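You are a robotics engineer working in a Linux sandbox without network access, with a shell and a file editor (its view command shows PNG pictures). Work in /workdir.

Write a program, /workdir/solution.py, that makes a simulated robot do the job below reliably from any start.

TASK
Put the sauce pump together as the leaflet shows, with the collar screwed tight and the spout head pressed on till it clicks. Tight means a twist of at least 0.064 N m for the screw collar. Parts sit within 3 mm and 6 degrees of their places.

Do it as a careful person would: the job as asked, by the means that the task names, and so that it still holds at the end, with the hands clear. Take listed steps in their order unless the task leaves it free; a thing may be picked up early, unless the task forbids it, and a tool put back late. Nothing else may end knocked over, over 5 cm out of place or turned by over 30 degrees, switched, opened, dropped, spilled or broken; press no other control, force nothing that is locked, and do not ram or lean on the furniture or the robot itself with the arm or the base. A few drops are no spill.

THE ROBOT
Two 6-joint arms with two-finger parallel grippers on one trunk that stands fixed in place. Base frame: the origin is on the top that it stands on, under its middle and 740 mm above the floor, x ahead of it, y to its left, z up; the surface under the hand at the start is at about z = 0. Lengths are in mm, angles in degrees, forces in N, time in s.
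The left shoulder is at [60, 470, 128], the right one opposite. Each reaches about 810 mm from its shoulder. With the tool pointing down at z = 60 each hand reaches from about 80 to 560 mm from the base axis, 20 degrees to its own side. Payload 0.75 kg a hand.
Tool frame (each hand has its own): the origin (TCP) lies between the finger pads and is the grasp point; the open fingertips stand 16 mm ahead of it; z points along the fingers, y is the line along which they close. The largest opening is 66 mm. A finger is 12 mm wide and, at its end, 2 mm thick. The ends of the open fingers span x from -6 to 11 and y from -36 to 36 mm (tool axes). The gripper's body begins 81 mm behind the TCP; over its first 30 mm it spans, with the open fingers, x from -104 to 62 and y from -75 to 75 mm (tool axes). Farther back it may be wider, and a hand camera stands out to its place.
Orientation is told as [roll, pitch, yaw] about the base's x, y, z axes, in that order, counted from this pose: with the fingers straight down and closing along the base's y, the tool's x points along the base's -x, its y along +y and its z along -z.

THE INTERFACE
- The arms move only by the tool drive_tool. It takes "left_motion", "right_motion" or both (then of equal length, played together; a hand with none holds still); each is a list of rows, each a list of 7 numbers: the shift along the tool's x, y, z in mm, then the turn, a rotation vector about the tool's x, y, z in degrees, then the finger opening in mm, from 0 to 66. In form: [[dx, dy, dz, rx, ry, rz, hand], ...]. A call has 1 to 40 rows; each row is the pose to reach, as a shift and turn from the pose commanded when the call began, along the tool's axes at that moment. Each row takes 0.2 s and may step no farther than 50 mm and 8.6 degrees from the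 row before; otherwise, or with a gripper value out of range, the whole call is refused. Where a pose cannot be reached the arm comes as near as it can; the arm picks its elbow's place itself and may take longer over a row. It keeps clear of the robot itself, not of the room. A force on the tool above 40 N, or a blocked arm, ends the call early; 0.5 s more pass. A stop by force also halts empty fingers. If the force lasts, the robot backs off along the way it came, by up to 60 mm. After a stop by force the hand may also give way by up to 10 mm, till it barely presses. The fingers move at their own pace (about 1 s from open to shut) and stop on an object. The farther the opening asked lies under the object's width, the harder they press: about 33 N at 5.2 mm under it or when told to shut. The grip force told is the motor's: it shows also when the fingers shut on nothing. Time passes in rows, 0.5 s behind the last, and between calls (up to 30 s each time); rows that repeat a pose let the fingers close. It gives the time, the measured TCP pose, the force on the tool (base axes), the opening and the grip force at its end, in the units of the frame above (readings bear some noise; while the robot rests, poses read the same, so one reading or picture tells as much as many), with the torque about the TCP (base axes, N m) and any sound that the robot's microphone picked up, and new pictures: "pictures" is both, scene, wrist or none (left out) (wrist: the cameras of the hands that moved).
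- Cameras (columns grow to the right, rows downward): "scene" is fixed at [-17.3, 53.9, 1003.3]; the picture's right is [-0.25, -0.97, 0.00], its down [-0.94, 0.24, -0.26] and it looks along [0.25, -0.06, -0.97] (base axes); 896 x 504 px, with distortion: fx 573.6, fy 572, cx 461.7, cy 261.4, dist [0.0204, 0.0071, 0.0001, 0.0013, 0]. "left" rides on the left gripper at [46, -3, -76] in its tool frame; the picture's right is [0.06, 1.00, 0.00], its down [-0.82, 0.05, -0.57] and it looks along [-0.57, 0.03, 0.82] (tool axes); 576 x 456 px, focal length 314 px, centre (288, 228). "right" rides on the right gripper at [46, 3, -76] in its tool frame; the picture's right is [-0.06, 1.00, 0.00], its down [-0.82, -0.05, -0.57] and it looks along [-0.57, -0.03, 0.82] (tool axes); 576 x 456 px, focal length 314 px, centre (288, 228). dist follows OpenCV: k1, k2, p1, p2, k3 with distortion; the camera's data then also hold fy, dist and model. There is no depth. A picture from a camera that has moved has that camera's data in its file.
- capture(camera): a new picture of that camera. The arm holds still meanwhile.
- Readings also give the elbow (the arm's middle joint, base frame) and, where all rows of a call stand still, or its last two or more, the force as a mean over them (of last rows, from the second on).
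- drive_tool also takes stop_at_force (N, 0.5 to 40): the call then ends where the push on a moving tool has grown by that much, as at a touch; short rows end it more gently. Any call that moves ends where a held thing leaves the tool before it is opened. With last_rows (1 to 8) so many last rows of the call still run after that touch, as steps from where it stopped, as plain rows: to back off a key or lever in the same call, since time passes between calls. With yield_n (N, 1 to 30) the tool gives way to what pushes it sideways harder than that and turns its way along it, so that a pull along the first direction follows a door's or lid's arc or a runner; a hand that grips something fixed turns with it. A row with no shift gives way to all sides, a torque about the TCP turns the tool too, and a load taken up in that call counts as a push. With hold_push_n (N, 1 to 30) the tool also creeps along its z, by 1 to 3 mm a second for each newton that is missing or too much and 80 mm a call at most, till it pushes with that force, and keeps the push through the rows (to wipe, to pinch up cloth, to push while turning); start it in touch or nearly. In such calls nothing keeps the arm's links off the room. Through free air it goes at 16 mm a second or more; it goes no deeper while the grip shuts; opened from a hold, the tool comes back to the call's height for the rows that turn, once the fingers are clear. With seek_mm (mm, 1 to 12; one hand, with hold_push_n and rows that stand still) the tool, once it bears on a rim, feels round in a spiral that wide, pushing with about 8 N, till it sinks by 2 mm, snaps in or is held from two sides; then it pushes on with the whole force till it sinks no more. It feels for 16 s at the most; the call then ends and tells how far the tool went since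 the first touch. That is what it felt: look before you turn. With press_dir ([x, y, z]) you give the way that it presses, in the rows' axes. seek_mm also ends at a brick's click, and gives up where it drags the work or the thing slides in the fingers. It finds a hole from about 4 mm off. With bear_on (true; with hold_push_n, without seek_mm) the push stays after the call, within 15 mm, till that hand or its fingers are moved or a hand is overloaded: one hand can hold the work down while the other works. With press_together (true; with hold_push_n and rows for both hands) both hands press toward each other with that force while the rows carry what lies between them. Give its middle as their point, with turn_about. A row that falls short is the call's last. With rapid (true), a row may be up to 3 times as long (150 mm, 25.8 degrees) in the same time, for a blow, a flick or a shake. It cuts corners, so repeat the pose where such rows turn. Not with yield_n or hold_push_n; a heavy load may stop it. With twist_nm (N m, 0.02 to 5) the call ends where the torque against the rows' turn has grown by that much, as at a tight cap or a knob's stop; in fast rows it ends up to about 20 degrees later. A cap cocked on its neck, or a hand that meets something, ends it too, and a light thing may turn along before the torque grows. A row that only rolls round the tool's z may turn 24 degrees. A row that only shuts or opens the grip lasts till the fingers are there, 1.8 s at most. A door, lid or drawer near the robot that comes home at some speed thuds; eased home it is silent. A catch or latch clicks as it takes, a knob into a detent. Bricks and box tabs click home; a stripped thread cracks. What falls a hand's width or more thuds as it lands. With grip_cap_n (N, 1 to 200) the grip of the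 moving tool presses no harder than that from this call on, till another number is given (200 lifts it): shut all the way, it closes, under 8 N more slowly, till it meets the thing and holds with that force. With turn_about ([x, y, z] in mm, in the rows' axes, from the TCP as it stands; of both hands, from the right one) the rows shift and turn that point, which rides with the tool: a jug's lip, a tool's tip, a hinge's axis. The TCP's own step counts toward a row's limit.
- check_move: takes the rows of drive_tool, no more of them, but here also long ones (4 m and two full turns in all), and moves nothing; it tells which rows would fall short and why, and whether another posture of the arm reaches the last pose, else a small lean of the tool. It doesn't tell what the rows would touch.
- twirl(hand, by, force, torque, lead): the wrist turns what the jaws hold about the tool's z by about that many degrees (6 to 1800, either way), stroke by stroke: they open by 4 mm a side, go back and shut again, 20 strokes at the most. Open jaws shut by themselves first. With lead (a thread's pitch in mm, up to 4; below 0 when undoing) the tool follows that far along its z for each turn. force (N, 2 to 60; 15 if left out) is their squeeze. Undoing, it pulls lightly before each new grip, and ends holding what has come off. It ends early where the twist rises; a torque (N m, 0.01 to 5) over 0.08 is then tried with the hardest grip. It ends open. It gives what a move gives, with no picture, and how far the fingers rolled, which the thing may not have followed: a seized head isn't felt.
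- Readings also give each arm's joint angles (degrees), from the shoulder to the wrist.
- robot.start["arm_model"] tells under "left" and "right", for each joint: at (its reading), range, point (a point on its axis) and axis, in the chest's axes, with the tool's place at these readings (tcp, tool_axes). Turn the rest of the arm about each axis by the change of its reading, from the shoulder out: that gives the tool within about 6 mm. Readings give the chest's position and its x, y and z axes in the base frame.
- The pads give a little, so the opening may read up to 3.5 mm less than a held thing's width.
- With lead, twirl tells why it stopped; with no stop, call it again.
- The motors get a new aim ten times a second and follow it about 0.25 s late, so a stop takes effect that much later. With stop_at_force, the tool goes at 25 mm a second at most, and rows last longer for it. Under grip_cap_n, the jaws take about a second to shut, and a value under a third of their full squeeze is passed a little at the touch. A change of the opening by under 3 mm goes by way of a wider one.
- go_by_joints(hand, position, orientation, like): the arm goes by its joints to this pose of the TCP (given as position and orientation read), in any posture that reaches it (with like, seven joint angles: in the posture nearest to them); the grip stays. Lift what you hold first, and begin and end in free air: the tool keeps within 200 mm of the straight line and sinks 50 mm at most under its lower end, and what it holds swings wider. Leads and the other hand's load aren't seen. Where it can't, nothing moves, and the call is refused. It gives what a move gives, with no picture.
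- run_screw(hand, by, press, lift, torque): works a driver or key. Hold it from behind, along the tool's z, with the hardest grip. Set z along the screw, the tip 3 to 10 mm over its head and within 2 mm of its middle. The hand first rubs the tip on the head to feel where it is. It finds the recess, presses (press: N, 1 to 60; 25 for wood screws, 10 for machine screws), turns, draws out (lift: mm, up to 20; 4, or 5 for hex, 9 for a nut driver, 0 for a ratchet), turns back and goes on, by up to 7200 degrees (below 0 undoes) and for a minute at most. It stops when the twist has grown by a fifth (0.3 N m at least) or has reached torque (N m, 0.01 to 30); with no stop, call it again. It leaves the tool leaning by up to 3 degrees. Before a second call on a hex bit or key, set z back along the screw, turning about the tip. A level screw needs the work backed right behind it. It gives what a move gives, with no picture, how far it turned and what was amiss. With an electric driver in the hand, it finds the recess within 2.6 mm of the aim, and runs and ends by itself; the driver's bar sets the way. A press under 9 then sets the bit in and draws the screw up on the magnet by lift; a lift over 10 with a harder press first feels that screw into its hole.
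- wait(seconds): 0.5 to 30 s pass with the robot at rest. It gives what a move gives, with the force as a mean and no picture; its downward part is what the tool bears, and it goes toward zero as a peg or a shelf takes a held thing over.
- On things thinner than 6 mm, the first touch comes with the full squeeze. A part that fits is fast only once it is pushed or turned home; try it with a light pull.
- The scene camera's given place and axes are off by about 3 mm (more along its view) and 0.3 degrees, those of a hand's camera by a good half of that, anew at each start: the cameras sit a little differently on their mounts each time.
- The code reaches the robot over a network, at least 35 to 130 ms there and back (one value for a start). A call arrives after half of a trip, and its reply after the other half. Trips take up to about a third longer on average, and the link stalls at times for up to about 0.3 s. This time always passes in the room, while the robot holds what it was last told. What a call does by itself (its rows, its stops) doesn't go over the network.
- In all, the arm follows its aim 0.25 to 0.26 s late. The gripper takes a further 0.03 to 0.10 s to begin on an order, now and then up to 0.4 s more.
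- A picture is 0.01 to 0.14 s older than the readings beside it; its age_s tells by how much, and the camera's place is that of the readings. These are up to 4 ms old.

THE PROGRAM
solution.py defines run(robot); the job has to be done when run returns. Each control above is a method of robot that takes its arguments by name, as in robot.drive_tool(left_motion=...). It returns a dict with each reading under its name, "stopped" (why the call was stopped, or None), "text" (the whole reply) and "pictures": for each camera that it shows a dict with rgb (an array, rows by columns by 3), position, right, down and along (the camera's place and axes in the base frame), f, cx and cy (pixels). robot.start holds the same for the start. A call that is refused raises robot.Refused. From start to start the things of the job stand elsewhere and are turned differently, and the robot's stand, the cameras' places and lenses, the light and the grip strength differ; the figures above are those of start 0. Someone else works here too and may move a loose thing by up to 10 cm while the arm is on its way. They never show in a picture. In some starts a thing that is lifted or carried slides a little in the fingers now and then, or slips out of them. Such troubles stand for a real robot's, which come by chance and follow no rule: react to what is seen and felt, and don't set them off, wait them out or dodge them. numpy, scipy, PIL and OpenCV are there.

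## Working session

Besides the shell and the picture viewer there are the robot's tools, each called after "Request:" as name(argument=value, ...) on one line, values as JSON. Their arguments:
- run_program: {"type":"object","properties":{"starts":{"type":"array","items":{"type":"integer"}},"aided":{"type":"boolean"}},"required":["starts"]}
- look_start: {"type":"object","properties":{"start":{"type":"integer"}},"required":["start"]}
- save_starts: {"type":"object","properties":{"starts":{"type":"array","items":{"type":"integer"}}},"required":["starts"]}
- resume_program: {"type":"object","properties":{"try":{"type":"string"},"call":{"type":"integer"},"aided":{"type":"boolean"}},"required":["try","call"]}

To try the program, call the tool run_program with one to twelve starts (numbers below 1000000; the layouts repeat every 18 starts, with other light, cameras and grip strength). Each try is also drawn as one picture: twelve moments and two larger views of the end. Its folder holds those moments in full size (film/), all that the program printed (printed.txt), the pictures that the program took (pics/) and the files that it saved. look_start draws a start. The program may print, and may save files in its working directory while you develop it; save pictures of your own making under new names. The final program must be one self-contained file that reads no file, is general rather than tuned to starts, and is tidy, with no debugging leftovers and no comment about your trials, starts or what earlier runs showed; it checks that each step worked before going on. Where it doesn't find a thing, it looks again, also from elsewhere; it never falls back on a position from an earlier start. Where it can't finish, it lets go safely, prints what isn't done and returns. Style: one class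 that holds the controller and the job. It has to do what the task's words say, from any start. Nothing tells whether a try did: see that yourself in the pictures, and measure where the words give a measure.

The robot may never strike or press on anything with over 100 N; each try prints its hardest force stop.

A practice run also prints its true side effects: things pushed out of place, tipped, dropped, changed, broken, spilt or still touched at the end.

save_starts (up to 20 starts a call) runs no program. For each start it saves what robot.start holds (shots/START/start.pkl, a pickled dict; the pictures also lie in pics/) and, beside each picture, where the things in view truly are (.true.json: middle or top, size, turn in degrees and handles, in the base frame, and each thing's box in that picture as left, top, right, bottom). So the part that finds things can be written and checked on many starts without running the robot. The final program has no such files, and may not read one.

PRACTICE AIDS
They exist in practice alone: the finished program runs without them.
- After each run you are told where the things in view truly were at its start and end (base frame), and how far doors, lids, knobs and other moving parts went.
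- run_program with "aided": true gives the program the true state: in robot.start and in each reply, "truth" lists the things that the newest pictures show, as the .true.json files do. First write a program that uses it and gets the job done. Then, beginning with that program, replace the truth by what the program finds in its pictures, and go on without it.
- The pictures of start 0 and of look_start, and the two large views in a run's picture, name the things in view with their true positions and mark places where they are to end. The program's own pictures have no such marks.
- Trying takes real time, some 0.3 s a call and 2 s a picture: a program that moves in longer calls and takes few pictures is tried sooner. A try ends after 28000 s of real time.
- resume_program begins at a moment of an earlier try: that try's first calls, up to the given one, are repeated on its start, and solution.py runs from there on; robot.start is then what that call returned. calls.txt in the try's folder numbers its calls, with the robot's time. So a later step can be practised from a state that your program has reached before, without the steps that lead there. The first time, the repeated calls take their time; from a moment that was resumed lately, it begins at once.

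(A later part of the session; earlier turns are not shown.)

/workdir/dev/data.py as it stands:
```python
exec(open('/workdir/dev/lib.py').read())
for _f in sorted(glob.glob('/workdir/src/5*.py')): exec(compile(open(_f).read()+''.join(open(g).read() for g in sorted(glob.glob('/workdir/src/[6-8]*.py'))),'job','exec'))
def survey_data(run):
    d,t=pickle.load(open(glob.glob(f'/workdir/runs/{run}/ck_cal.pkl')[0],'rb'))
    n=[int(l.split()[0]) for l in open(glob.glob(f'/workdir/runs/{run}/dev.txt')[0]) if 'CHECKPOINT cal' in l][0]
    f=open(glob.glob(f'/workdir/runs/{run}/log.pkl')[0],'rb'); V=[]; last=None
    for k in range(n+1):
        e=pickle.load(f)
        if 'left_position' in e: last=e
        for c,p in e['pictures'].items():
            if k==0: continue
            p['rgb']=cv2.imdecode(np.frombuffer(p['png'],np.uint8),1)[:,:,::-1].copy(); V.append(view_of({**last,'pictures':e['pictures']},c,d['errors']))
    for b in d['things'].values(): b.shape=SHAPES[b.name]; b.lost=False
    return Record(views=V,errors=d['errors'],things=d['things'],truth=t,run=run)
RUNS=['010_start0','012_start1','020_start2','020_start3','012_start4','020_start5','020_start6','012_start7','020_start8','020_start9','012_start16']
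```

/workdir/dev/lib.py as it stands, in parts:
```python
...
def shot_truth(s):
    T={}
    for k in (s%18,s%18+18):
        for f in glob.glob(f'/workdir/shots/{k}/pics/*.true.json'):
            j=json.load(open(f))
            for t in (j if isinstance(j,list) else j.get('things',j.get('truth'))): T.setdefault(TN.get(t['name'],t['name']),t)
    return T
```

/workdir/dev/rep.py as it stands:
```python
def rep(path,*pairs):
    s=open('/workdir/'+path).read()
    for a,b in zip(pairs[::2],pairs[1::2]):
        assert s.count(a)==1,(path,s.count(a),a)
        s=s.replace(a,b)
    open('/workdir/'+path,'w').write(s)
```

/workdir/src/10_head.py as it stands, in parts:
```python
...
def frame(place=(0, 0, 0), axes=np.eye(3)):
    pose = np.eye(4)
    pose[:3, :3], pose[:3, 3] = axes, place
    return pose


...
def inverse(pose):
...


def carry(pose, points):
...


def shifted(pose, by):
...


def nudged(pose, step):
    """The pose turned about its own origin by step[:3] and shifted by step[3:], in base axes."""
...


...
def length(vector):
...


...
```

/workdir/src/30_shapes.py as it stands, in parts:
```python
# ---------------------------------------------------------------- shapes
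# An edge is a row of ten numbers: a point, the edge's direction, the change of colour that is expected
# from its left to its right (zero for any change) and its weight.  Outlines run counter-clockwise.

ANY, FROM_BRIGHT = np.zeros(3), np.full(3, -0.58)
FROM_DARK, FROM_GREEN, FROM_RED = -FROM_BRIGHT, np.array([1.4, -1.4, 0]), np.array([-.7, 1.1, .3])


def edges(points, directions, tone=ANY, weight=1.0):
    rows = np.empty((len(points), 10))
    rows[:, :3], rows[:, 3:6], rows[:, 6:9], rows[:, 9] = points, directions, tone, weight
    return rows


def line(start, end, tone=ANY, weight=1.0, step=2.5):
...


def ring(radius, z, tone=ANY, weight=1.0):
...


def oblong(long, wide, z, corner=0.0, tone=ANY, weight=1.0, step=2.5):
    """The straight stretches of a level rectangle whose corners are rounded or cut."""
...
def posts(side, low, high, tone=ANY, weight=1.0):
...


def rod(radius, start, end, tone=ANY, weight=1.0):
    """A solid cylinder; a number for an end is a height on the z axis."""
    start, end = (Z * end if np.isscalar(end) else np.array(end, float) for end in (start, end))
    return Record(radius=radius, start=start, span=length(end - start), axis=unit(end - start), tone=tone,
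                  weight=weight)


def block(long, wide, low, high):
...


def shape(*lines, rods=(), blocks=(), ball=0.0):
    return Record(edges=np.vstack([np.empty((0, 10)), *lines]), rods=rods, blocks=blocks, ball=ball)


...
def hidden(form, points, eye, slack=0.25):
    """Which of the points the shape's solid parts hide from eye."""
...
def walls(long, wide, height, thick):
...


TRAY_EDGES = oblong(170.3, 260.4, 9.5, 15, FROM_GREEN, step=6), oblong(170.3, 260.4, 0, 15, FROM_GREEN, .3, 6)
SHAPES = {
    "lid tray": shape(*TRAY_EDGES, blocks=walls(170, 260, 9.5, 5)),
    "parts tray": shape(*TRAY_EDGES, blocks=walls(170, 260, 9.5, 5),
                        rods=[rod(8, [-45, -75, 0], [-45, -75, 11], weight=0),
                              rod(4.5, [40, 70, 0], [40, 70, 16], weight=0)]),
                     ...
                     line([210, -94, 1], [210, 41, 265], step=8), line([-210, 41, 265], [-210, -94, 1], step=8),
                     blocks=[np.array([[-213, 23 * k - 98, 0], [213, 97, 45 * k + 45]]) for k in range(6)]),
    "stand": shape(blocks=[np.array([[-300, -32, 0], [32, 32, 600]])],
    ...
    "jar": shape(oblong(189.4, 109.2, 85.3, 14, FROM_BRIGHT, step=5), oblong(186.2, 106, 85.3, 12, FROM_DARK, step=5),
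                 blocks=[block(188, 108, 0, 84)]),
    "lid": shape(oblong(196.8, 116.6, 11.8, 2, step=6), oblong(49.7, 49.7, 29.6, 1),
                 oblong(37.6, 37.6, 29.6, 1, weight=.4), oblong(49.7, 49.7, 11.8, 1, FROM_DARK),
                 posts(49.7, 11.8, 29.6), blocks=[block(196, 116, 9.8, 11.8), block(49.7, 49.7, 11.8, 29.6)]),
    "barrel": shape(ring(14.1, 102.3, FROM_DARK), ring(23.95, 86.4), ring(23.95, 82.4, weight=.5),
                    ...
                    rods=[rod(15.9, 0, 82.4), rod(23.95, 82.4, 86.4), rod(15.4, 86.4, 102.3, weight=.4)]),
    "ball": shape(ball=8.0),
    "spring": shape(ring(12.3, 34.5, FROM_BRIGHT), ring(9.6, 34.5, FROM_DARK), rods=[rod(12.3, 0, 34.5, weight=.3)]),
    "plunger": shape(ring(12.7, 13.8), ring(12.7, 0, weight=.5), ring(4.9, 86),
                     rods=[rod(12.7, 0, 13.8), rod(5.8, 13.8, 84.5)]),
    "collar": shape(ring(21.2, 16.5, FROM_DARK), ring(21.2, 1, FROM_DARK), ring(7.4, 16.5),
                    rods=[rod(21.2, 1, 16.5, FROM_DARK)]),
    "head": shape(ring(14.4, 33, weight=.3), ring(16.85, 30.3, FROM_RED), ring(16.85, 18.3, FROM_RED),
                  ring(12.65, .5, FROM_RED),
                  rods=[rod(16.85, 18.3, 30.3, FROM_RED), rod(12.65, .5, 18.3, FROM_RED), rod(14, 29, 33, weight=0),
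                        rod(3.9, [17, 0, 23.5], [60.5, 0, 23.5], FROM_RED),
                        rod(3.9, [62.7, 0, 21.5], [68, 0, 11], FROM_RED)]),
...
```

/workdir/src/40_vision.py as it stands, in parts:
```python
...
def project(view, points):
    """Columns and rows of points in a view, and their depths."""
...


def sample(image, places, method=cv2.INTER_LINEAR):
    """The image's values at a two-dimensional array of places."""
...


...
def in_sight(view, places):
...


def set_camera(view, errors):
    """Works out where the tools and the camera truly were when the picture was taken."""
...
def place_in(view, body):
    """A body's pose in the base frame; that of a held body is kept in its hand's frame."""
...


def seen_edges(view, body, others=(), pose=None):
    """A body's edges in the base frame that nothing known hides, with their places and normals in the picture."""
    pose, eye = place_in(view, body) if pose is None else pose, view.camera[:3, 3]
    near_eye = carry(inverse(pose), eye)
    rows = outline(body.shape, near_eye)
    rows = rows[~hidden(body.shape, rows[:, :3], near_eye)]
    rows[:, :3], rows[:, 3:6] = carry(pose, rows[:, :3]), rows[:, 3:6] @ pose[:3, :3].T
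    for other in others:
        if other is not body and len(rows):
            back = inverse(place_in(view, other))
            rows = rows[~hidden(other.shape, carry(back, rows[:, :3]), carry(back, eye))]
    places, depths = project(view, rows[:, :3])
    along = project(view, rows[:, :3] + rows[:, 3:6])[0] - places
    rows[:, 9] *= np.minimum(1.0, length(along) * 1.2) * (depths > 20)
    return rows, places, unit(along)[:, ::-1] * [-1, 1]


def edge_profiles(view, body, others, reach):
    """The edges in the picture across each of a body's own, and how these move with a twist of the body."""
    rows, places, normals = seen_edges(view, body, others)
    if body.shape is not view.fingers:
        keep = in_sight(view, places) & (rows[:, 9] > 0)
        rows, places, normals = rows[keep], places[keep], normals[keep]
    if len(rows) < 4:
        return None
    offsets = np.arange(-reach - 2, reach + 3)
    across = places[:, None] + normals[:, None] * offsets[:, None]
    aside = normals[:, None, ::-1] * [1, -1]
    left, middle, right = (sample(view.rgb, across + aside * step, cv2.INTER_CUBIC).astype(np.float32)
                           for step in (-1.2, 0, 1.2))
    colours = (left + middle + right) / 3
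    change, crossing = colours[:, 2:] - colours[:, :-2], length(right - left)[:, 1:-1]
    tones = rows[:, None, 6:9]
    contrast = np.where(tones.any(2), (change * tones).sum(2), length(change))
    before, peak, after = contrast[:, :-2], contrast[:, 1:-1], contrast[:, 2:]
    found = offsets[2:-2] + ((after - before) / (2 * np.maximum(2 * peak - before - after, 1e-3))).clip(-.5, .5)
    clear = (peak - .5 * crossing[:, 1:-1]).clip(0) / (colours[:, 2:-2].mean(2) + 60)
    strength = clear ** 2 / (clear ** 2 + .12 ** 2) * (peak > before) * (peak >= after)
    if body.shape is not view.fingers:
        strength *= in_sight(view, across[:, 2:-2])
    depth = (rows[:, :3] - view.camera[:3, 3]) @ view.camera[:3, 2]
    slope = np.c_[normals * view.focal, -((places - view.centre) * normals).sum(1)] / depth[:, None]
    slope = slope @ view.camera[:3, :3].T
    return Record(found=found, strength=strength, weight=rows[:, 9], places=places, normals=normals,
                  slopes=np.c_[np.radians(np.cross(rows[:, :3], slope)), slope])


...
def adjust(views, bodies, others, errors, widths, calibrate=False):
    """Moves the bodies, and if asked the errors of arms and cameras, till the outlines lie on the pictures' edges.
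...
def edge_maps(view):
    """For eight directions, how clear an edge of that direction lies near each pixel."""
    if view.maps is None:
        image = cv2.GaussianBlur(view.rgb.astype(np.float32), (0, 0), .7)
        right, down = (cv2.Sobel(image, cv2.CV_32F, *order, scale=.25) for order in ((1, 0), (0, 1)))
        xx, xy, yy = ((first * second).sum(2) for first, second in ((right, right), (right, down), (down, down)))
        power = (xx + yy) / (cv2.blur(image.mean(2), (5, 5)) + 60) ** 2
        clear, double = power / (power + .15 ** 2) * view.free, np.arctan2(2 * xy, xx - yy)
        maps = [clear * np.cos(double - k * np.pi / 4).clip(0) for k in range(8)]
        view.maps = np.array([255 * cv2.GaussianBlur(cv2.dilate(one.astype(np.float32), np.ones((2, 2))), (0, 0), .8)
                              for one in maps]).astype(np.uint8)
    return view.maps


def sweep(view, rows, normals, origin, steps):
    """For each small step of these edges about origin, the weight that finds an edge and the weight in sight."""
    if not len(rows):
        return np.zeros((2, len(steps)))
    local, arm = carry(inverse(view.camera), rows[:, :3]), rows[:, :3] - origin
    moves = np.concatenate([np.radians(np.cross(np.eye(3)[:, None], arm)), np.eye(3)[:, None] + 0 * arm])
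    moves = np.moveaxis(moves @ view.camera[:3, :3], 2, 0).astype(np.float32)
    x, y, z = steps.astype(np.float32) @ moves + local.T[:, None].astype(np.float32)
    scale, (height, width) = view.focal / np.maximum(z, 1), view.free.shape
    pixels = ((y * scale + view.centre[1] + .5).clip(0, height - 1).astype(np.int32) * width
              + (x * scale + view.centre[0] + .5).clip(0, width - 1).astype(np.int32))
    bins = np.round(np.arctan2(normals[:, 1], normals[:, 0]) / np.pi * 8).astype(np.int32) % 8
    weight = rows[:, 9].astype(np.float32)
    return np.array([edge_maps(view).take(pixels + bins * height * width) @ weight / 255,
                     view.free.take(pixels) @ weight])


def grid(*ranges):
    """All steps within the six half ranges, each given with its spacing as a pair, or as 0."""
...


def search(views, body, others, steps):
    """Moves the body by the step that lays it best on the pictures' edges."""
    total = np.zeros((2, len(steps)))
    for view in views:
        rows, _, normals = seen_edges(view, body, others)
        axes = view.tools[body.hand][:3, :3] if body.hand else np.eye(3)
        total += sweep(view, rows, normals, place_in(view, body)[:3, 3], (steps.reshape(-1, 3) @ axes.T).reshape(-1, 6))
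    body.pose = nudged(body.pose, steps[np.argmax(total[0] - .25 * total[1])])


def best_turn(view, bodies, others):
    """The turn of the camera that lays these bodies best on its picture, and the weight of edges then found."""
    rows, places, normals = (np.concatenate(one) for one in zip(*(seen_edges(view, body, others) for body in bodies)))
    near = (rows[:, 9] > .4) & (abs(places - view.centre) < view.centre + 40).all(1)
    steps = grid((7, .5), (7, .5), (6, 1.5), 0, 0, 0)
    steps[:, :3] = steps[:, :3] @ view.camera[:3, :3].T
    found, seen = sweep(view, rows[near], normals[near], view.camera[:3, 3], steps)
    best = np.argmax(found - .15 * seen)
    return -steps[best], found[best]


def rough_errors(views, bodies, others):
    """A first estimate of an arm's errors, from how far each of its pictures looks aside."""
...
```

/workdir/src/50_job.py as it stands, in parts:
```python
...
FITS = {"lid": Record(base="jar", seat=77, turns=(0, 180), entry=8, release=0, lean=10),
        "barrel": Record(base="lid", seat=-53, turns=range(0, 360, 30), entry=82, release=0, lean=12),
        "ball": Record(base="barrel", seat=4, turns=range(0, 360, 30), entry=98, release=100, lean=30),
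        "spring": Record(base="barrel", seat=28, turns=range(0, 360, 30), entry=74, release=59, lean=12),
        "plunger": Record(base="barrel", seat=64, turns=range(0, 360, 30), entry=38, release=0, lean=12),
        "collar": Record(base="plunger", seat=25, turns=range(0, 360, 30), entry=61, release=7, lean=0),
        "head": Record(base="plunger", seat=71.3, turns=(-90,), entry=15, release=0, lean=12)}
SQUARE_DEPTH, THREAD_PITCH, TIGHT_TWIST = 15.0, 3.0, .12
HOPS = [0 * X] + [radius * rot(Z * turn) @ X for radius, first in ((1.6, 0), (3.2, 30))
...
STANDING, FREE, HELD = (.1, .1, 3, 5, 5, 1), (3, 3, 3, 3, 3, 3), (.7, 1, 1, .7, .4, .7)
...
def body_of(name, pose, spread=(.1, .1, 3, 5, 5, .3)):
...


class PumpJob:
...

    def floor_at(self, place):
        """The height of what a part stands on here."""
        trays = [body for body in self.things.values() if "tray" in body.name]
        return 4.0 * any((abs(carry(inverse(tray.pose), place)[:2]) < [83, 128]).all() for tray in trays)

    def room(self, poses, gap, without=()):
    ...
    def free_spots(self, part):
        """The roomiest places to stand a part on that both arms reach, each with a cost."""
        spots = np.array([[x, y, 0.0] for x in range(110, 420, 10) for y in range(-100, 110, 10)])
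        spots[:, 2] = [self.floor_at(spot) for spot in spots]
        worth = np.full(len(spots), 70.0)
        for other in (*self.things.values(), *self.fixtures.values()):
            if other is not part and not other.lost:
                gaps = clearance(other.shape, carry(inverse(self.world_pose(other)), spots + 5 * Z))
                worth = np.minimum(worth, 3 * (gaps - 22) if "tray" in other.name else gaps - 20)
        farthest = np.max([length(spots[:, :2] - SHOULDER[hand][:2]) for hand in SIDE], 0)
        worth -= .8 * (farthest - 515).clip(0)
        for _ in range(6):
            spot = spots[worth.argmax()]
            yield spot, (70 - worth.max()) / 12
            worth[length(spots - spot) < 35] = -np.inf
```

View /workdir/view/a.png

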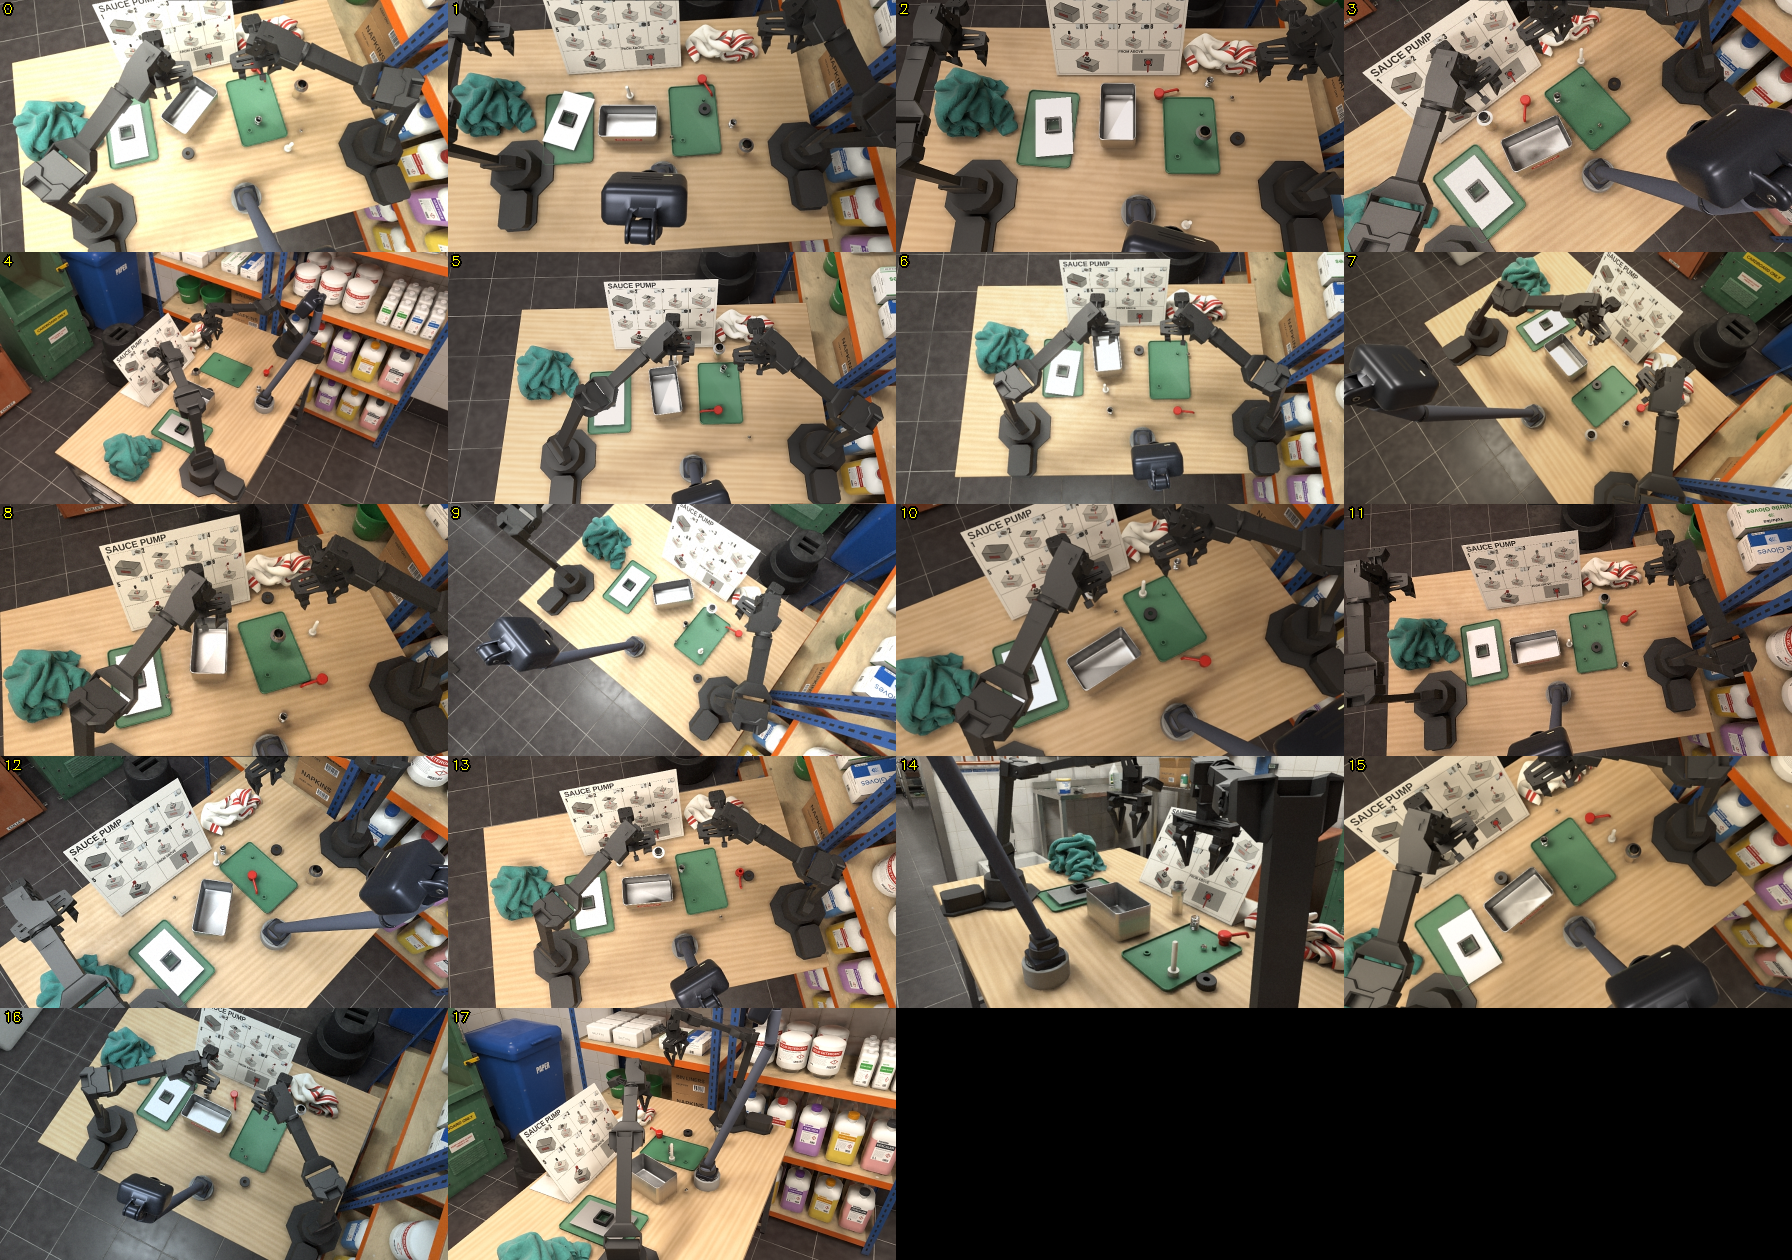

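```bash
cd /workdir; cat > dev/d1.py <<'E'
exec(open('/workdir/dev/data.py').read())
def evidence(views, body, others, steps):
    total = np.zeros((2, len(steps)))
    for view in views:
        place,depth=project(view,body.pose[:3,3])
        if depth<20 or (abs(place-view.centre)>view.centre+80*view.focal/depth).any(): continue
        rows, _, normals = seen_edges(view, body, others)
        total += sweep(view, rows, normals, body.pose[:3, 3], steps)
    return total
def floors(T,places):
    on=np.zeros(len(places),bool)
    for n in ('lid tray','parts tray'): on|=(abs(carry(inverse(T[n].pose),places)[:,:2])<[83,128]).all(1)
    return 4.*on
def scan(views,T,body,others,poses,low,high,step):
    steps=grid(0,0,0,(12*step,step),(12*step,step),0); found=[]
    for x in np.arange(low[0],high[0],25*step):
        for y in np.arange(low[1],high[1],25*step):
            steps[:,5]=floors(T,steps[:,3:]+[x,y,0])
            for pose in poses:
                body.pose=shifted(pose,[x,y,0]); f,s=evidence(views,body,others,steps); sc=(f-.25*s)/np.sqrt(s+30); k=sc.argmax()
                found.append((sc[k],f[k]/(s[k]+1),s[k],nudged(body.pose,steps[k])))
    found.sort(key=lambda c:-c[0]); out=[]
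    for c in found:
        if all(length(c[3][:2,3]-o[3][:2,3])>15 for o in out): out.append(c)
        if len(out)==6: break
    return out
if __name__=='__main__':
  for run in RUNS[int(sys.argv[1])::2]:
    D=survey_data(run); T=D.things; others=[T['jar'],T['lid'],body_of('stand',frame())]; print(run)
    for n in ('barrel','ball','spring','plunger','collar','head'):
        t=time.time(); b=body_of(n,frame()); C=scan(D.views,T,b,others,[frame()]+[frame(8*Z)]*(n=='ball'),(-40,-380),(560,400),2); o=[]
        for c in C[:4]:
            b.pose=b.guess=c[3]; b.spread=np.array(STANDING); J=[v.jitter for v in D.views]
            adjust(D.views,[b],others,D.errors,(2,1.5,1))
            for v,j in zip(D.views,J): v.jitter=j; set_camera(v,D.errors)
            who=[m for m in FITS if length(T[m].pose[:2,3]-c[3][:2,3])<(6 if m==n else 25)]
            o.append(f"{'*' if n in who else ''}{who[0][:3] if who else c[3][:2,3].round().astype(int)} {c[0]:.1f} {c[1]:.2f}/{b.match:.2f} s{c[2]:.0f}")
        print(f' {n[:3]} t{time.time()-t:.0f}',' | '.join(o))
E
export OMP_NUM_THREADS=1 OPENBLAS_NUM_THREADS=1; (python dev/d1.py 0 > /tmp/o0 & python dev/d1.py 1 > /tmp/o1; wait); cat /tmp/o0 /tmp/o1
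```

```text
010_start0
 bar t8 *bar 5.7 0.59/0.58 s310 | [ 530 -300] 3.6 0.45/0.23 s337 | [ 22 -66] 2.7 14.52/0.00 s0 | [ 38 -62] 2.5 1.52/0.21 s11
 bal t5 [224 -76] 4.7 0.61/0.57 s194 | col 4.4 0.59/0.41 s194 | spr 3.7 0.50/0.39 s230 | [ 528 -302] 2.6 0.51/0.37 s115
 spr t3 *spr 8.8 0.67/0.58 s470 | [ 530 -326] 4.2 0.54/0.24 s232 | [ 532 -260] 2.9 0.44/0.18 s240 | hea 2.6 0.38/0.18 s407
 plu t4 *plu 2.5 0.64/0.52 s56 | [ 526 -298] 2.3 0.38/0.25 s344 | spr 2.2 0.34/0.30 s618 | [ 528 -330] 2.1 0.37/0.25 s321
 col t3 *col 13.2 0.77/0.60 s662 | [ 534 -296] 2.3 0.37/0.19 s388 | [ -8 -56] 2.0 10.84/0.00 s0 | [-22  12] 1.9 0.94/0.00 s17
 hea t6 *hea 8.1 0.55/0.39 s760 | [ 534 -268] 2.7 0.38/0.13 s452 | [ 534 -336] 2.4 0.37/0.09 s404 | [ 532 -148] 2.1 0.34/0.08 s639
020_start2
 bar t8 *bar 9.9 0.60/0.59 s834 | [ 534 -396] 4.4 0.60/0.17 s181 | [ 482 -360] 4.2 0.50/0.24 s295 | [ 514 -350] 4.0 0.52/0.23 s245
 bal t5 [ 174 -126] 4.7 0.59/0.54 s216 | spr 2.7 0.46/0.42 s188 | *bal 2.5 0.48/0.48 s142 | [ 476 -352] 2.3 0.48/0.37 s119
 spr t4 *spr 5.1 0.54/0.41 s327 | [ 478 -378] 4.1 0.56/0.26 s198 | [ 496 -380] 3.8 0.58/0.22 s158 | [498 -44] 3.4 0.44/0.30 s355
 plu t5 [ 522 -388] 4.0 0.55/0.30 s199 | *plu 3.2 0.68/0.58 s73 | [ 514 -354] 2.6 0.43/0.27 s232 | [-50 -10] 2.1 0.71/0.00 s35
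 col t5 *col 8.5 0.68/0.54 s409 | [ 494 -392] 3.7 0.46/0.26 s318 | [ 490 -312] 3.1 0.42/0.21 s342 | [ 498 -198] 2.9 0.38/0.19 s518
 hea t7 *hea 8.5 0.55/0.42 s826 | [ 484 -394] 3.1 0.42/0.12 s367 | [ 492 -320] 2.9 0.41/0.10 s363 | [322  30] 2.2 0.46/0.00 s131
012_start4
 bar t8 *bar 9.9 0.57/0.61 s997 | [  42 -106] 4.6 25.07/0.00 s0 | [   8 -144] 4.4 24.06/0.00 s0 | [  10 -102] 3.0 16.54/0.00 s0
 bal t5 [228 -76] 5.0 0.59/0.56 s243 | col 4.5 0.57/0.48 s220 | *bal 2.4 0.45/0.41 s175 | [ 372 -160] 2.2 0.40/0.38 s235
 spr t5 *spr 4.2 0.93/0.48 s56 | [ 532 -326] 3.5 0.54/0.29 s170 | [  24 -130] 2.5 13.84/0.00 s0 | [  40 -112] 2.5 13.71/0.00 s0
 plu t7 *plu 7.3 0.62/0.61 s408 | [  24 -128] 3.8 20.73/0.00 s0 | [ 128 -192] 3.6 13.20/0.04 s0 | [  36 -114] 3.4 18.81/0.00 s0
 col t5 *col 12.2 0.75/0.60 s616 | spr 4.0 0.73/0.33 s91 | [  -8 -154] 2.9 16.04/0.00 s0 | [  36 -106] 2.8 15.31/0.00 s0
 hea t8 [   4 -148] 3.0 16.35/0.00 s0 | [ 534 -340] 2.7 0.41/0.13 s325 | [  38 -110] 2.5 1.91/0.00 s8 | [ 534 -150] 2.4 0.36/0.09 s522
020_start6
 bar t9 *bar 6.0 0.51/0.52 s571 | [ 530 -310] 2.9 0.41/0.22 s356 | [ 6 12] 2.7 1.09/0.47 s22 | [-10 -60] 2.1 0.85/0.00 s24
 bal t6 col 5.2 0.57/0.40 s293 | [224 -78] 3.9 0.54/0.44 s199 | *bal 3.7 0.53/0.50 s189 | spr 2.8 0.57/0.44 s92
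 spr t4 *spr 5.5 0.70/0.35 s169 | [ 526 -330] 3.3 0.48/0.23 s225 | [534 -12] 2.1 0.37/0.21 s315 | [ 530 -150] 1.6 0.34/0.17 s357
 plu t6 *plu 6.3 0.49/0.59 s702 | spr 2.8 0.43/0.34 s272 | [  4 -92] 2.2 12.16/0.05 s0 | [ 530 -304] 1.9 0.36/0.24 s326
 col t4 *col 14.7 0.77/0.59 s835 | [ 534 -338] 1.6 0.34/0.24 s350 | lid 1.5 0.43/0.44 s95 | hea 1.5 0.47/0.30 s64
 hea t8 [ 532 -148] 2.3 0.34/0.09 s629 | [ 526 -320] 1.8 0.34/0.09 s407 | [ 532 -276] 1.5 0.32/0.09 s404 | [ -14 -104] 1.1 6.08/0.09 s0
020_start8
 bar t9 *bar 10.8 0.61/0.61 s939 | [   0 -134] 4.7 25.72/0.00 s0 | [ -30 -204] 4.3 23.52/0.03 s0 | [ -14 -160] 4.2 22.90/0.00 s0
 bal t6 [224 -76] 4.3 0.61/0.58 s164 | *bal 3.0 0.56/0.47 s118 | col 2.9 0.48/0.40 s181 | [ 524 -332] 2.6 0.51/0.37 s114
 spr t4 *spr 5.0 0.65/0.47 s183 | [ 526 -328] 4.0 0.54/0.25 s215 | [534  -8] 3.5 0.48/0.34 s254 | [ 512 -292] 2.6 0.42/0.20 s240
 plu t6 *plu 5.6 0.57/0.57 s323 | [ -44 -196] 5.4 29.57/0.00 s0 | [   6 -150] 5.0 27.42/0.00 s0 | [ -14 -166] 4.6 25.41/0.00 s0
 col t5 *col 12.8 0.77/0.59 s627 | [ -14 -140] 2.4 13.17/0.00 s0 | [  -6 -156] 2.2 12.17/0.00 s0 | [ 528 -302] 2.2 0.36/0.24 s404
 hea t8 [   0 -122] 3.6 19.85/0.00 s0 | [ -60 -178] 3.4 18.69/0.00 s0 | col 3.4 0.38/0.13 s715 | [ -34 -152] 2.9 16.15/0.00 s0
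012_start16
 bar t9 *bar 6.0 0.51/0.48 s556 | col 5.0 0.85/0.41 s89 | [ 534 -326] 3.4 0.47/0.27 s256 | [ 528 -300] 2.7 0.42/0.24 s277
 bal t6 [226 -76] 4.2 0.55/0.53 s223 | *bal 3.0 0.45/0.42 s240 | spr 2.6 0.45/0.35 s190 | col 2.2 0.69/0.46 s40
 spr t4 *spr 7.3 0.63/0.39 s393 | [ 528 -328] 2.8 0.47/0.22 s194 | hea 2.7 0.38/0.21 s438 | lid 2.2 0.38/0.19 s326
 plu t6 *plu 7.6 0.55/0.57 s683 | col 2.9 0.65/0.36 s74 | [148 384] 2.9 0.75/0.27 s50 | [  70 -166] 2.5 0.73/0.20 s42
 col t5 *col 5.9 0.80/0.61 s137 | lid 2.5 0.50/0.53 s123 | [140 378] 2.2 0.55/0.16 s73 | [ 528 -294] 1.5 0.33/0.24 s351
 hea t8 *hea 7.3 0.52/0.40 s740 | [ 534 -146] 3.6 0.40/0.09 s564 | [ 534 -344] 2.5 0.39/0.11 s349 | lid 1.7 0.39/0.15 s178
012_start1
 bar t9 *bar 5.0 0.52/0.55 s358 | [ 472 -306] 4.2 0.58/0.26 s179 | [ 434 -304] 3.9 0.52/0.26 s232 | [ 522 -362] 3.1 0.55/0.12 s124
 bal t6 col 5.3 0.62/0.43 s231 | [122 -76] 4.6 0.58/0.59 s218 | *bal 4.3 0.61/0.49 s163 | spr 4.1 0.64/0.42 s128
 spr t4 *spr 7.4 0.76/0.48 s229 | [ 448 -322] 3.8 0.58/0.23 s153 | [ 428 -328] 3.7 0.54/0.27 s180 | [ 488 -356] 3.0 0.62/0.19 s84
 plu t5 *plu 9.6 0.59/0.61 s837 | [ 480 -342] 4.3 0.62/0.29 s162 | [ 492 -356] 3.9 0.61/0.30 s135 | spr 3.4 0.45/0.33 s309
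 col t4 *col 13.7 0.76/0.58 s752 | [ 452 -144] 3.6 0.42/0.21 s478 | [ 440 -342] 3.2 0.44/0.27 s306 | [ 466 -370] 3.1 0.47/0.19 s212
 hea t8 *hea 7.7 0.54/0.37 s745 | [ 432 -344] 3.0 0.42/0.12 s342 | [ 436 -146] 2.9 0.38/0.09 s517 | [ 440 -270] 2.9 0.41/0.11 s351
020_start3
 bar t9 *bar 8.3 0.58/0.60 s645 | [ 534 -318] 4.8 0.79/0.18 s99 | [ 532 -358] 4.7 0.88/0.24 s75 | [-4  6] 3.6 0.58/0.00 s140
 bal t7 [124 -76] 4.8 0.60/0.60 s208 | *bal 3.7 0.50/0.44 s240 | spr 3.7 0.50/0.41 s235 | [ 426 -302] 2.4 0.49/0.38 s115
 spr t5 *spr 8.9 0.65/0.53 s511 | [ 450 -324] 4.1 0.59/0.24 s170 | [ 428 -330] 3.8 0.51/0.23 s230 | [444 216] 2.9 0.50/0.21 s155
 plu t6 *plu 7.8 0.56/0.56 s674 | [ 524 -392] 3.8 0.75/0.34 s78 | [ 492 -352] 3.7 0.56/0.33 s168 | [ 472 -304] 2.6 0.42/0.25 s257
 col t5 *col 10.4 0.72/0.60 s509 | [ 474 -348] 3.5 0.47/0.20 s275 | [ 454 -146] 3.3 0.40/0.20 s533 | [442 224] 3.0 0.44/0.27 s272
 hea t7 *hea 7.6 0.52/0.42 s843 | [ 434 -346] 2.9 0.40/0.13 s392 | [428 212] 2.7 0.40/0.15 s351 | [ 534 -400] 2.7 0.57/0.17 s89
020_start5
 bar t9 *bar 9.2 0.57/0.56 s856 | [ 532 -310] 4.3 0.55/0.20 s236 | [-2  6] 3.6 0.82/0.00 s59 | [ 520 -356] 2.0 0.40/0.18 s211
 bal t7 [ 368 -162] 3.0 0.44/0.37 s279 | spr 3.0 0.46/0.40 s231 | [224 -76] 2.9 0.45/0.41 s237 | plu 2.4 0.44/0.32 s174
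 spr t5 *spr 8.0 0.64/0.52 s448 | [ 528 -328] 3.6 0.54/0.26 s181 | [ 530 -262] 3.0 0.49/0.21 s188 | hea 2.2 0.35/0.18 s537
 plu t7 *plu 4.7 0.51/0.56 s365 | [ 526 -332] 2.8 0.43/0.26 s259 | [ 532 -302] 2.2 0.39/0.28 s266 | [-34 -58] 1.7 0.66/0.00 s29
 col t5 *col 10.2 0.75/0.60 s435 | [ 532 -294] 2.4 0.38/0.21 s340 | [ 532 -320] 1.9 0.36/0.19 s334 | lid 1.7 0.52/0.43 s58
 hea t9 *hea 7.9 0.51/0.39 s963 | [ 534 -146] 3.5 0.39/0.09 s605 | [ 534 -344] 3.1 0.43/0.12 s328 | [ 534 -268] 2.5 0.39/0.11 s365
012_start7
 bar t10 [-64 146] 2.3 12.72/0.00 s0 | *bar 2.2 0.48/0.54 s114 | [ 534 -338] 2.0 0.37/0.26 s283 | [  8 -34] 1.9 0.64/0.39 s38
 bal t6 col 5.1 0.56/0.42 s293 | [226 -76] 4.6 0.58/0.54 s215 | spr 3.5 0.67/0.47 s89 | *bal 3.1 0.50/0.38 s168
 spr t4 *spr 6.8 0.78/0.44 s185 | [ 526 -328] 3.7 0.51/0.22 s222 | [ 514 -296] 2.5 0.43/0.20 s224 | lid 2.0 0.36/0.17 s338
 plu t6 *plu 7.5 0.54/0.62 s684 | [-14 110] 2.3 12.64/0.00 s0 | [-64 182] 2.3 12.54/0.00 s0 | bar 2.1 0.46/0.35 s129
 col t6 *col 14.1 0.72/0.53 s921 | lid 3.0 0.58/0.49 s101 | [ 528 -298] 2.5 0.39/0.25 s350 | spr 2.1 0.37/0.27 s310
 hea t7 *hea 7.4 0.59/0.61 s499 | [ 534 -148] 3.1 0.38/0.10 s576 | [ 532 -268] 2.3 0.37/0.13 s398 | [ 532 -340] 2.1 0.36/0.12 s397
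020_start9
 bar t10 *bar 10.0 0.57/0.61 s981 | [18 -4] 2.8 15.60/0.41 s0 | col 2.6 0.55/0.36 s97 | [ 10 -20] 2.6 0.84/0.45 s34
 bal t6 [ 176 -176] 5.2 0.62/0.55 s219 | *bal 5.0 0.67/0.53 s164 | spr 3.8 0.56/0.45 s168 | [ 488 -268] 2.5 0.47/0.36 s161
 spr t4 *spr 8.7 0.70/0.50 s397 | [ 480 -362] 2.7 0.41/0.21 s323 | [ 498 -110] 2.6 0.40/0.25 s342 | [ 512 -360] 2.6 0.42/0.22 s241
 plu t6 *plu 9.9 0.64/0.65 s656 | [ 62 192] 2.4 1.92/0.01 s8 | col 2.2 0.61/0.39 s54 | [ 496 -386] 2.1 0.35/0.26 s422
 col t4 *col 5.0 0.81/0.67 s101 | [ 488 -364] 2.9 0.39/0.22 s476 | [ 494 -252] 2.3 0.35/0.20 s518 | [322 378] 2.3 0.48/0.34 s122
 hea t7 *hea 5.9 0.50/0.36 s611 | [ 490 -246] 3.1 0.39/0.11 s558 | [ 484 -370] 2.7 0.37/0.13 s536 | [276 350] 2.4 0.46/0.09 s154
```

```bash
cd /workdir; cat > /tmp/a.py <<'E'
exec(open('/workdir/dev/data.py').read())
import matplotlib
E
cat > /tmp/a.py <<'E'
exec(open('/workdir/dev/data.py').read())
P={'head':[[0,0,33]],'collar':[[14,0,16.5],[-14,0,16.5],[0,14,16.5],[0,-14,16.5]],'plunger':[[0,0,86],[9,0,14],[-9,0,14],[0,9,14],[0,-9,14]],'ball':[[0,0,16]],'spring':[[0,0,34.5]],'barrel':[[0,0,102]],'lid':[[60,0,12],[-60,20,12]],'parts tray':[[0,0,4],[30,-60,4],[-30,60,4]],'lid tray':[[75,0,4],[-75,0,4]]}
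S={}
for run in RUNS:
    D=survey_data(run); T=D.things; others=[T['jar'],T['lid']]
    for v in D.views:
        im=cv2.GaussianBlur(v.rgb.astype(np.float32),(0,0),1)+5
        g=np.array([[x,y,0] for x in range(60,400,20) for y in range(-300,300,20)]); pl,d=project(v,g); k=in_sight(v,pl)
        c=sample(im,pl[k][None])[0]; c=c[(c[:,0]>c[:,1]*1.02)&(c[:,0]>c[:,2]*1.15)]; w=np.median(c,0); S.setdefault('wood',[]).append([w[0]/w[1],w[2]/w[1],w[1]])
        for n,p in P.items():
            pts=carry(T[n].pose,p); k=~hidden(T[n].shape,np.array(p,float),carry(inverse(T[n].pose),v.camera[:3,3])) & ~hidden(T['jar'].shape,carry(inverse(T['jar'].pose),pts),carry(inverse(T['jar'].pose),v.camera[:3,3]))
            pl,d=project(v,pts); k&=in_sight(v,pl)
            if k.any():
                c=np.median(sample(im,pl[k][None])[0],0); S.setdefault(n,[]).append([c[0]/c[1],c[2]/c[1],c[1]])
for n,s in S.items(): print(n,len(s),*[np.percentile(np.array(s)[:,k],[2,10,50,90,98]).round(2) for k in range(3)])
E
python /tmp/a.py
```

```text
wood 143 [1.1  1.13 1.17 1.23 1.25] [0.71 0.74 0.78 0.8  0.82] [139.22 152.31 178.37 206.85 226.29]
head 55 [1.69 1.97 2.82 3.77 3.99] [0.75 0.8  0.87 0.93 0.96] [ 52.87  55.    81.08 130.63 151.22]
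collar 65 [0.97 0.97 1.04 1.08 1.09] [0.89 0.9  0.97 1.   1.03] [ 46.65  51.47  73.96 128.36 150.17]
plunger 68 [0.98 0.98 1.02 1.06 1.09] [0.87 0.89 0.95 0.98 0.99] [120.42 187.94 225.67 253.41 259.36]
ball 57 [1.02 1.03 1.07 1.18 1.22] [0.78 0.85 0.91 0.94 0.96] [ 99.12 107.13 130.43 163.22 169.11]
spring 52 [0.87 0.96 1.04 1.19 1.34] [0.75 0.79 0.92 0.99 1.  ] [  9.56  32.35  84.42 194.19 205.  ]
lid 68 [0.95 0.97 1.   1.04 1.07] [0.91 0.94 0.99 1.   1.02] [155.11 169.79 217.03 258.74 259.65]
parts tray 108 [0.6  0.61 0.7  0.78 0.81] [0.68 0.73 0.77 0.81 0.84] [114.12 127.35 154.22 184.89 196.84]
lid tray 72 [0.68 0.69 0.74 0.94 0.99] [0.73 0.77 0.82 0.9  0.97] [ 43.78 100.08 139.62 165.6  180.57]
```

```bash
cd /workdir; cp -r src old/src_b; cat > /tmp/e.py <<'E'
exec(open('/workdir/dev/rep.py').read())
rep('src/30_shapes.py',
'''# An edge is a row of ten numbers: a point, the edge's direction, the change of colour that is expected
# from its left to its right (zero for any change) and its weight.  Outlines run counter-clockwise.
''','''# An edge is a row of eleven numbers: a point, the edge's direction, the change of colour that is expected
# from its left to its right (zero for any change), its weight and a zero.  Outlines run counter-clockwise.
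# A row that ends in a colour instead marks a point that shows that colour.
''',
'''np.array([-.7, 1.1, .3])
''','''np.array([-.7, 1.1, .3])
RED, GREEN, GREY = 8, 9, 10
''',
'np.empty((len(points), 10))','np.zeros((len(points), 11))',
'np.empty((0, 10))','np.empty((0, 11))',
'''def rod(radius''','''def tinted(colour, weight, *lines):
    rows = np.vstack(lines)
    rows[:, 9:] = weight, colour
    return rows


def rod(radius''',
'''TRAY_EDGES = oblong(170.3, 260.4, 9.5, 15, FROM_GREEN, step=6), oblong(170.3, 260.4, 0, 15, FROM_GREEN, .3, 6)
SHAPES = {
    "lid tray": shape(*TRAY_EDGES, blocks=walls(170, 260, 9.5, 5)),
    "parts tray": shape(*TRAY_EDGES, blocks=walls(170, 260, 9.5, 5),
''','''TRAY = (oblong(170.3, 260.4, 9.5, 15, FROM_GREEN, step=6), oblong(170.3, 260.4, 0, 15, FROM_GREEN, .3, 6),
        tinted(GREEN, 2, oblong(150, 240, 5, step=25), oblong(70, 160, 5, step=25)))
SHAPES = {
    "lid tray": shape(*TRAY, blocks=walls(170, 260, 9.5, 5)),
    "parts tray": shape(*TRAY, blocks=walls(170, 260, 9.5, 5),
''',
'''                     blocks=[np.array([[-213''','''                     tinted(GREY, 1, line([-200, -89, 10], [200, -89, 10], step=16)),
                     blocks=[np.array([[-213''',
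'''                 blocks=[block(188, 108, 0, 84)]),''','''                 tinted(GREY, 1, oblong(150, 70, 85, step=15)), blocks=[block(188, 108, 0, 84)]),''',
'''posts(49.7, 11.8, 29.6), blocks=[block(196''','''posts(49.7, 11.8, 29.6), tinted(GREY, 2, oblong(175, 95, 12, step=15)),
                 blocks=[block(196''',
'shape(ball=8.0)','shape(tinted(GREY, .8, ring(1.5, 13)), ball=8.0)',
'''ring(4.9, 86),
''','''ring(4.9, 86),
                     tinted(GREY, 1, line(4 * Z, 82 * Z)),
''',
'''ring(7.4, 16.5),
''','''ring(7.4, 16.5),
                    tinted(GREY, 1, ring(14, 9)),
''',
'''                  ring(12.65, .5, FROM_RED),
''','''                  ring(12.65, .5, FROM_RED),
                  tinted(RED, 2, ring(11, 24), ring(7, 9), line([17, 0, 23.5], [60, 0, 23.5])),
''')
rep('src/40_vision.py',
'rows = rows[~hidden(body.shape, rows[:, :3], near_eye)]','rows = rows[(rows[:, 10] > 0) | ~hidden(body.shape, rows[:, :3], near_eye)]',
'keep = in_sight(view, places) & (rows[:, 9] > 0)','keep = in_sight(view, places) & (rows[:, 9] > 0) & (rows[:, 10] == 0)',
'"""For eight directions, how clear an edge of that direction lies near each pixel."""','"""For eight directions, how clear an edge of that direction lies near each pixel; then the three colours."""',
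'''        view.maps = np.array([255 * cv2.GaussianBlur(cv2.dilate(one.astype(np.float32), np.ones((2, 2))), (0, 0), .8)
                              for one in maps]).astype(np.uint8)
''','''        maps = [cv2.GaussianBlur(cv2.dilate(one.astype(np.float32), np.ones((2, 2))), (0, 0), .8) for one in maps]
        red, blue = ((image[..., k] + 5) / (image[..., 1] + 5) for k in (0, 2))
        maps += [(red - 1.35) / .3, np.minimum(.92 - red, .94 - blue) / .06,
                 np.minimum(.22 - abs(red - 1.06), blue - .8) / .06]
        view.maps = (255 * np.clip(maps, 0, 1) * view.free).astype(np.uint8)
''',
'''astype(np.int32) % 8
''','''astype(np.int32) % 8
    bins = np.maximum(bins, rows[:, 10].astype(np.int32))
''',
'''def search(views, body, others, steps):
    """Moves the body by the step that lays it best on the pictures' edges."""
    total = np.zeros((2, len(steps)))
    for view in views:
        rows, _, normals = seen_edges(view, body, others)
        axes = view.tools[body.hand][:3, :3] if body.hand else np.eye(3)
        total += sweep(view, rows, normals, place_in(view, body)[:3, 3], (steps.reshape(-1, 3) @ axes.T).reshape(-1, 6))
    body.pose = nudged(body.pose, steps[np.argmax(total[0] - .25 * total[1])])
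''','''def search(views, body, others, steps):
    """Moves the body by the step that lays it best on the pictures; gives a score for that."""
    found, seen = total = np.zeros((2, len(steps)))
    for view in views:
        origin, axes = place_in(view, body)[:3, 3], view.tools[body.hand][:3, :3] if body.hand else np.eye(3)
        place, depth = project(view, origin)
        if depth > 20 and (abs(place - view.centre) < view.centre + 100 * view.focal / depth).all():
            rows, _, normals = seen_edges(view, body, others)
            total += sweep(view, rows, normals, origin, (steps.reshape(-1, 3) @ axes.T).reshape(-1, 6))
    scores = (found - .3 * seen) / np.sqrt(seen + 30)
    body.pose = nudged(body.pose, steps[scores.argmax()])
    return scores.max()


def colour_match(views, body, others):
    """The share of a body's marked points that show their colour."""
    total = np.full(2, .1)
    for view in views:
        rows, _, normals = seen_edges(view, body, others)
        total += sweep(view, rows[rows[:, 10] > 0], normals[rows[:, 10] > 0], 0, np.zeros((1, 6)))[:, 0]
    return total[0] / total[1]
''',
'near = (rows[:, 9] > .4) & (abs','near = (rows[:, 9] > .4) & (rows[:, 10] == 0) & (abs')
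rep('src/50_job.py',
'''    def floor_at(self, place):
        """The height of what a part stands on here."""
        trays = [body for body in self.things.values() if "tray" in body.name]
        return 4.0 * any((abs(carry(inverse(tray.pose), place)[:2]) < [83, 128]).all() for tray in trays)
''','''    def floor_at(self, places):
        """The height of what a small part stands on at these places."""
        heights = 0.0 * places[..., 2]
        for name, (half_size, top) in FLOORS.items():
            body = self.things.get(name)
            if body and not body.hand and not body.lost:
                inside = (abs(carry(inverse(body.pose), places)[..., :2]) < half_size).all(-1)
                heights = np.maximum(heights, inside * (top + body.pose[2, 3] * (name == "lid")))
        return heights
''',
'spots[:, 2] = [self.floor_at(spot) for spot in spots]','spots[:, 2] = self.floor_at(spots)',
'''SQUARE_DEPTH, THREAD''','''FLOORS = {"lid tray": ((83, 128), 4.0), "parts tray": ((83, 128), 4.0), "lid": ((98, 58), 11.8)}
SQUARE_DEPTH, THREAD''')
E
python /tmp/e.py; grep -n "floor_at" src/*.py
python - <<'E'
exec(open('/workdir/dev/lib.py').read())
print(shot_truth(13)['head']); print(shot_truth(13)['collar'])
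for s in range(18):
    T=shot_truth(s); print(s,*[f"{n[:4]} z{T[n]['foot_top_z'][0]:.0f} t{T[n]['tilt']:.0f}" for n in ('lid','barrel','ball','spring','plunger','collar','head') if n in T and (T[n]['foot_top_z'][0] not in (0,4) or T[n]['tilt']>1 and n!='ball')],'missing',[n for n in ('jar','lid','barrel','ball','spring','plunger','collar','head') if n not in T])
E
```

```text
src/50_job.py:274:    def floor_at(self, places):
src/50_job.py:289:        rooms = [20 * ((centres[..., 2] - margins).min() - self.floor_at(poses[0][:3, 3]))]
src/50_job.py:348:        spots[:, 2] = self.floor_at(spots)
src/70_steps.py:6:        floor = self.floor_at(before[:3, 3])
{'name': 'spout head', 'centre': [224.0, -275.0, 17.0], 'size': [34.0, 89.0, 33.0], 'yaw': 80.0, 'tilt': 180, 'foot_top_z': [0.0, 33.0], 'box': [574, 224, 592, 266]}
{'name': 'screw collar', 'centre': [230.0, -313.0, 9.0], 'size': [42.0, 42.0, 17.0], 'yaw': -161.0, 'tilt': 0, 'foot_top_z': [0.0, 17.0], 'box': [590, 229, 613, 251]}
0 missing []
1 ball z10 t0 missing []
2 missing []
3 missing []
4 missing []
5 missing []
6 ball z10 t0 missing []
7 missing []
8 ball z10 t0 missing []
9 ball z10 t0 missing []
10 missing []
11 missing []
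12 missing []
13 head z0 t180 missing []
14 missing []
15 missing []
16 ball z1 t74 missing []
17 missing []
```

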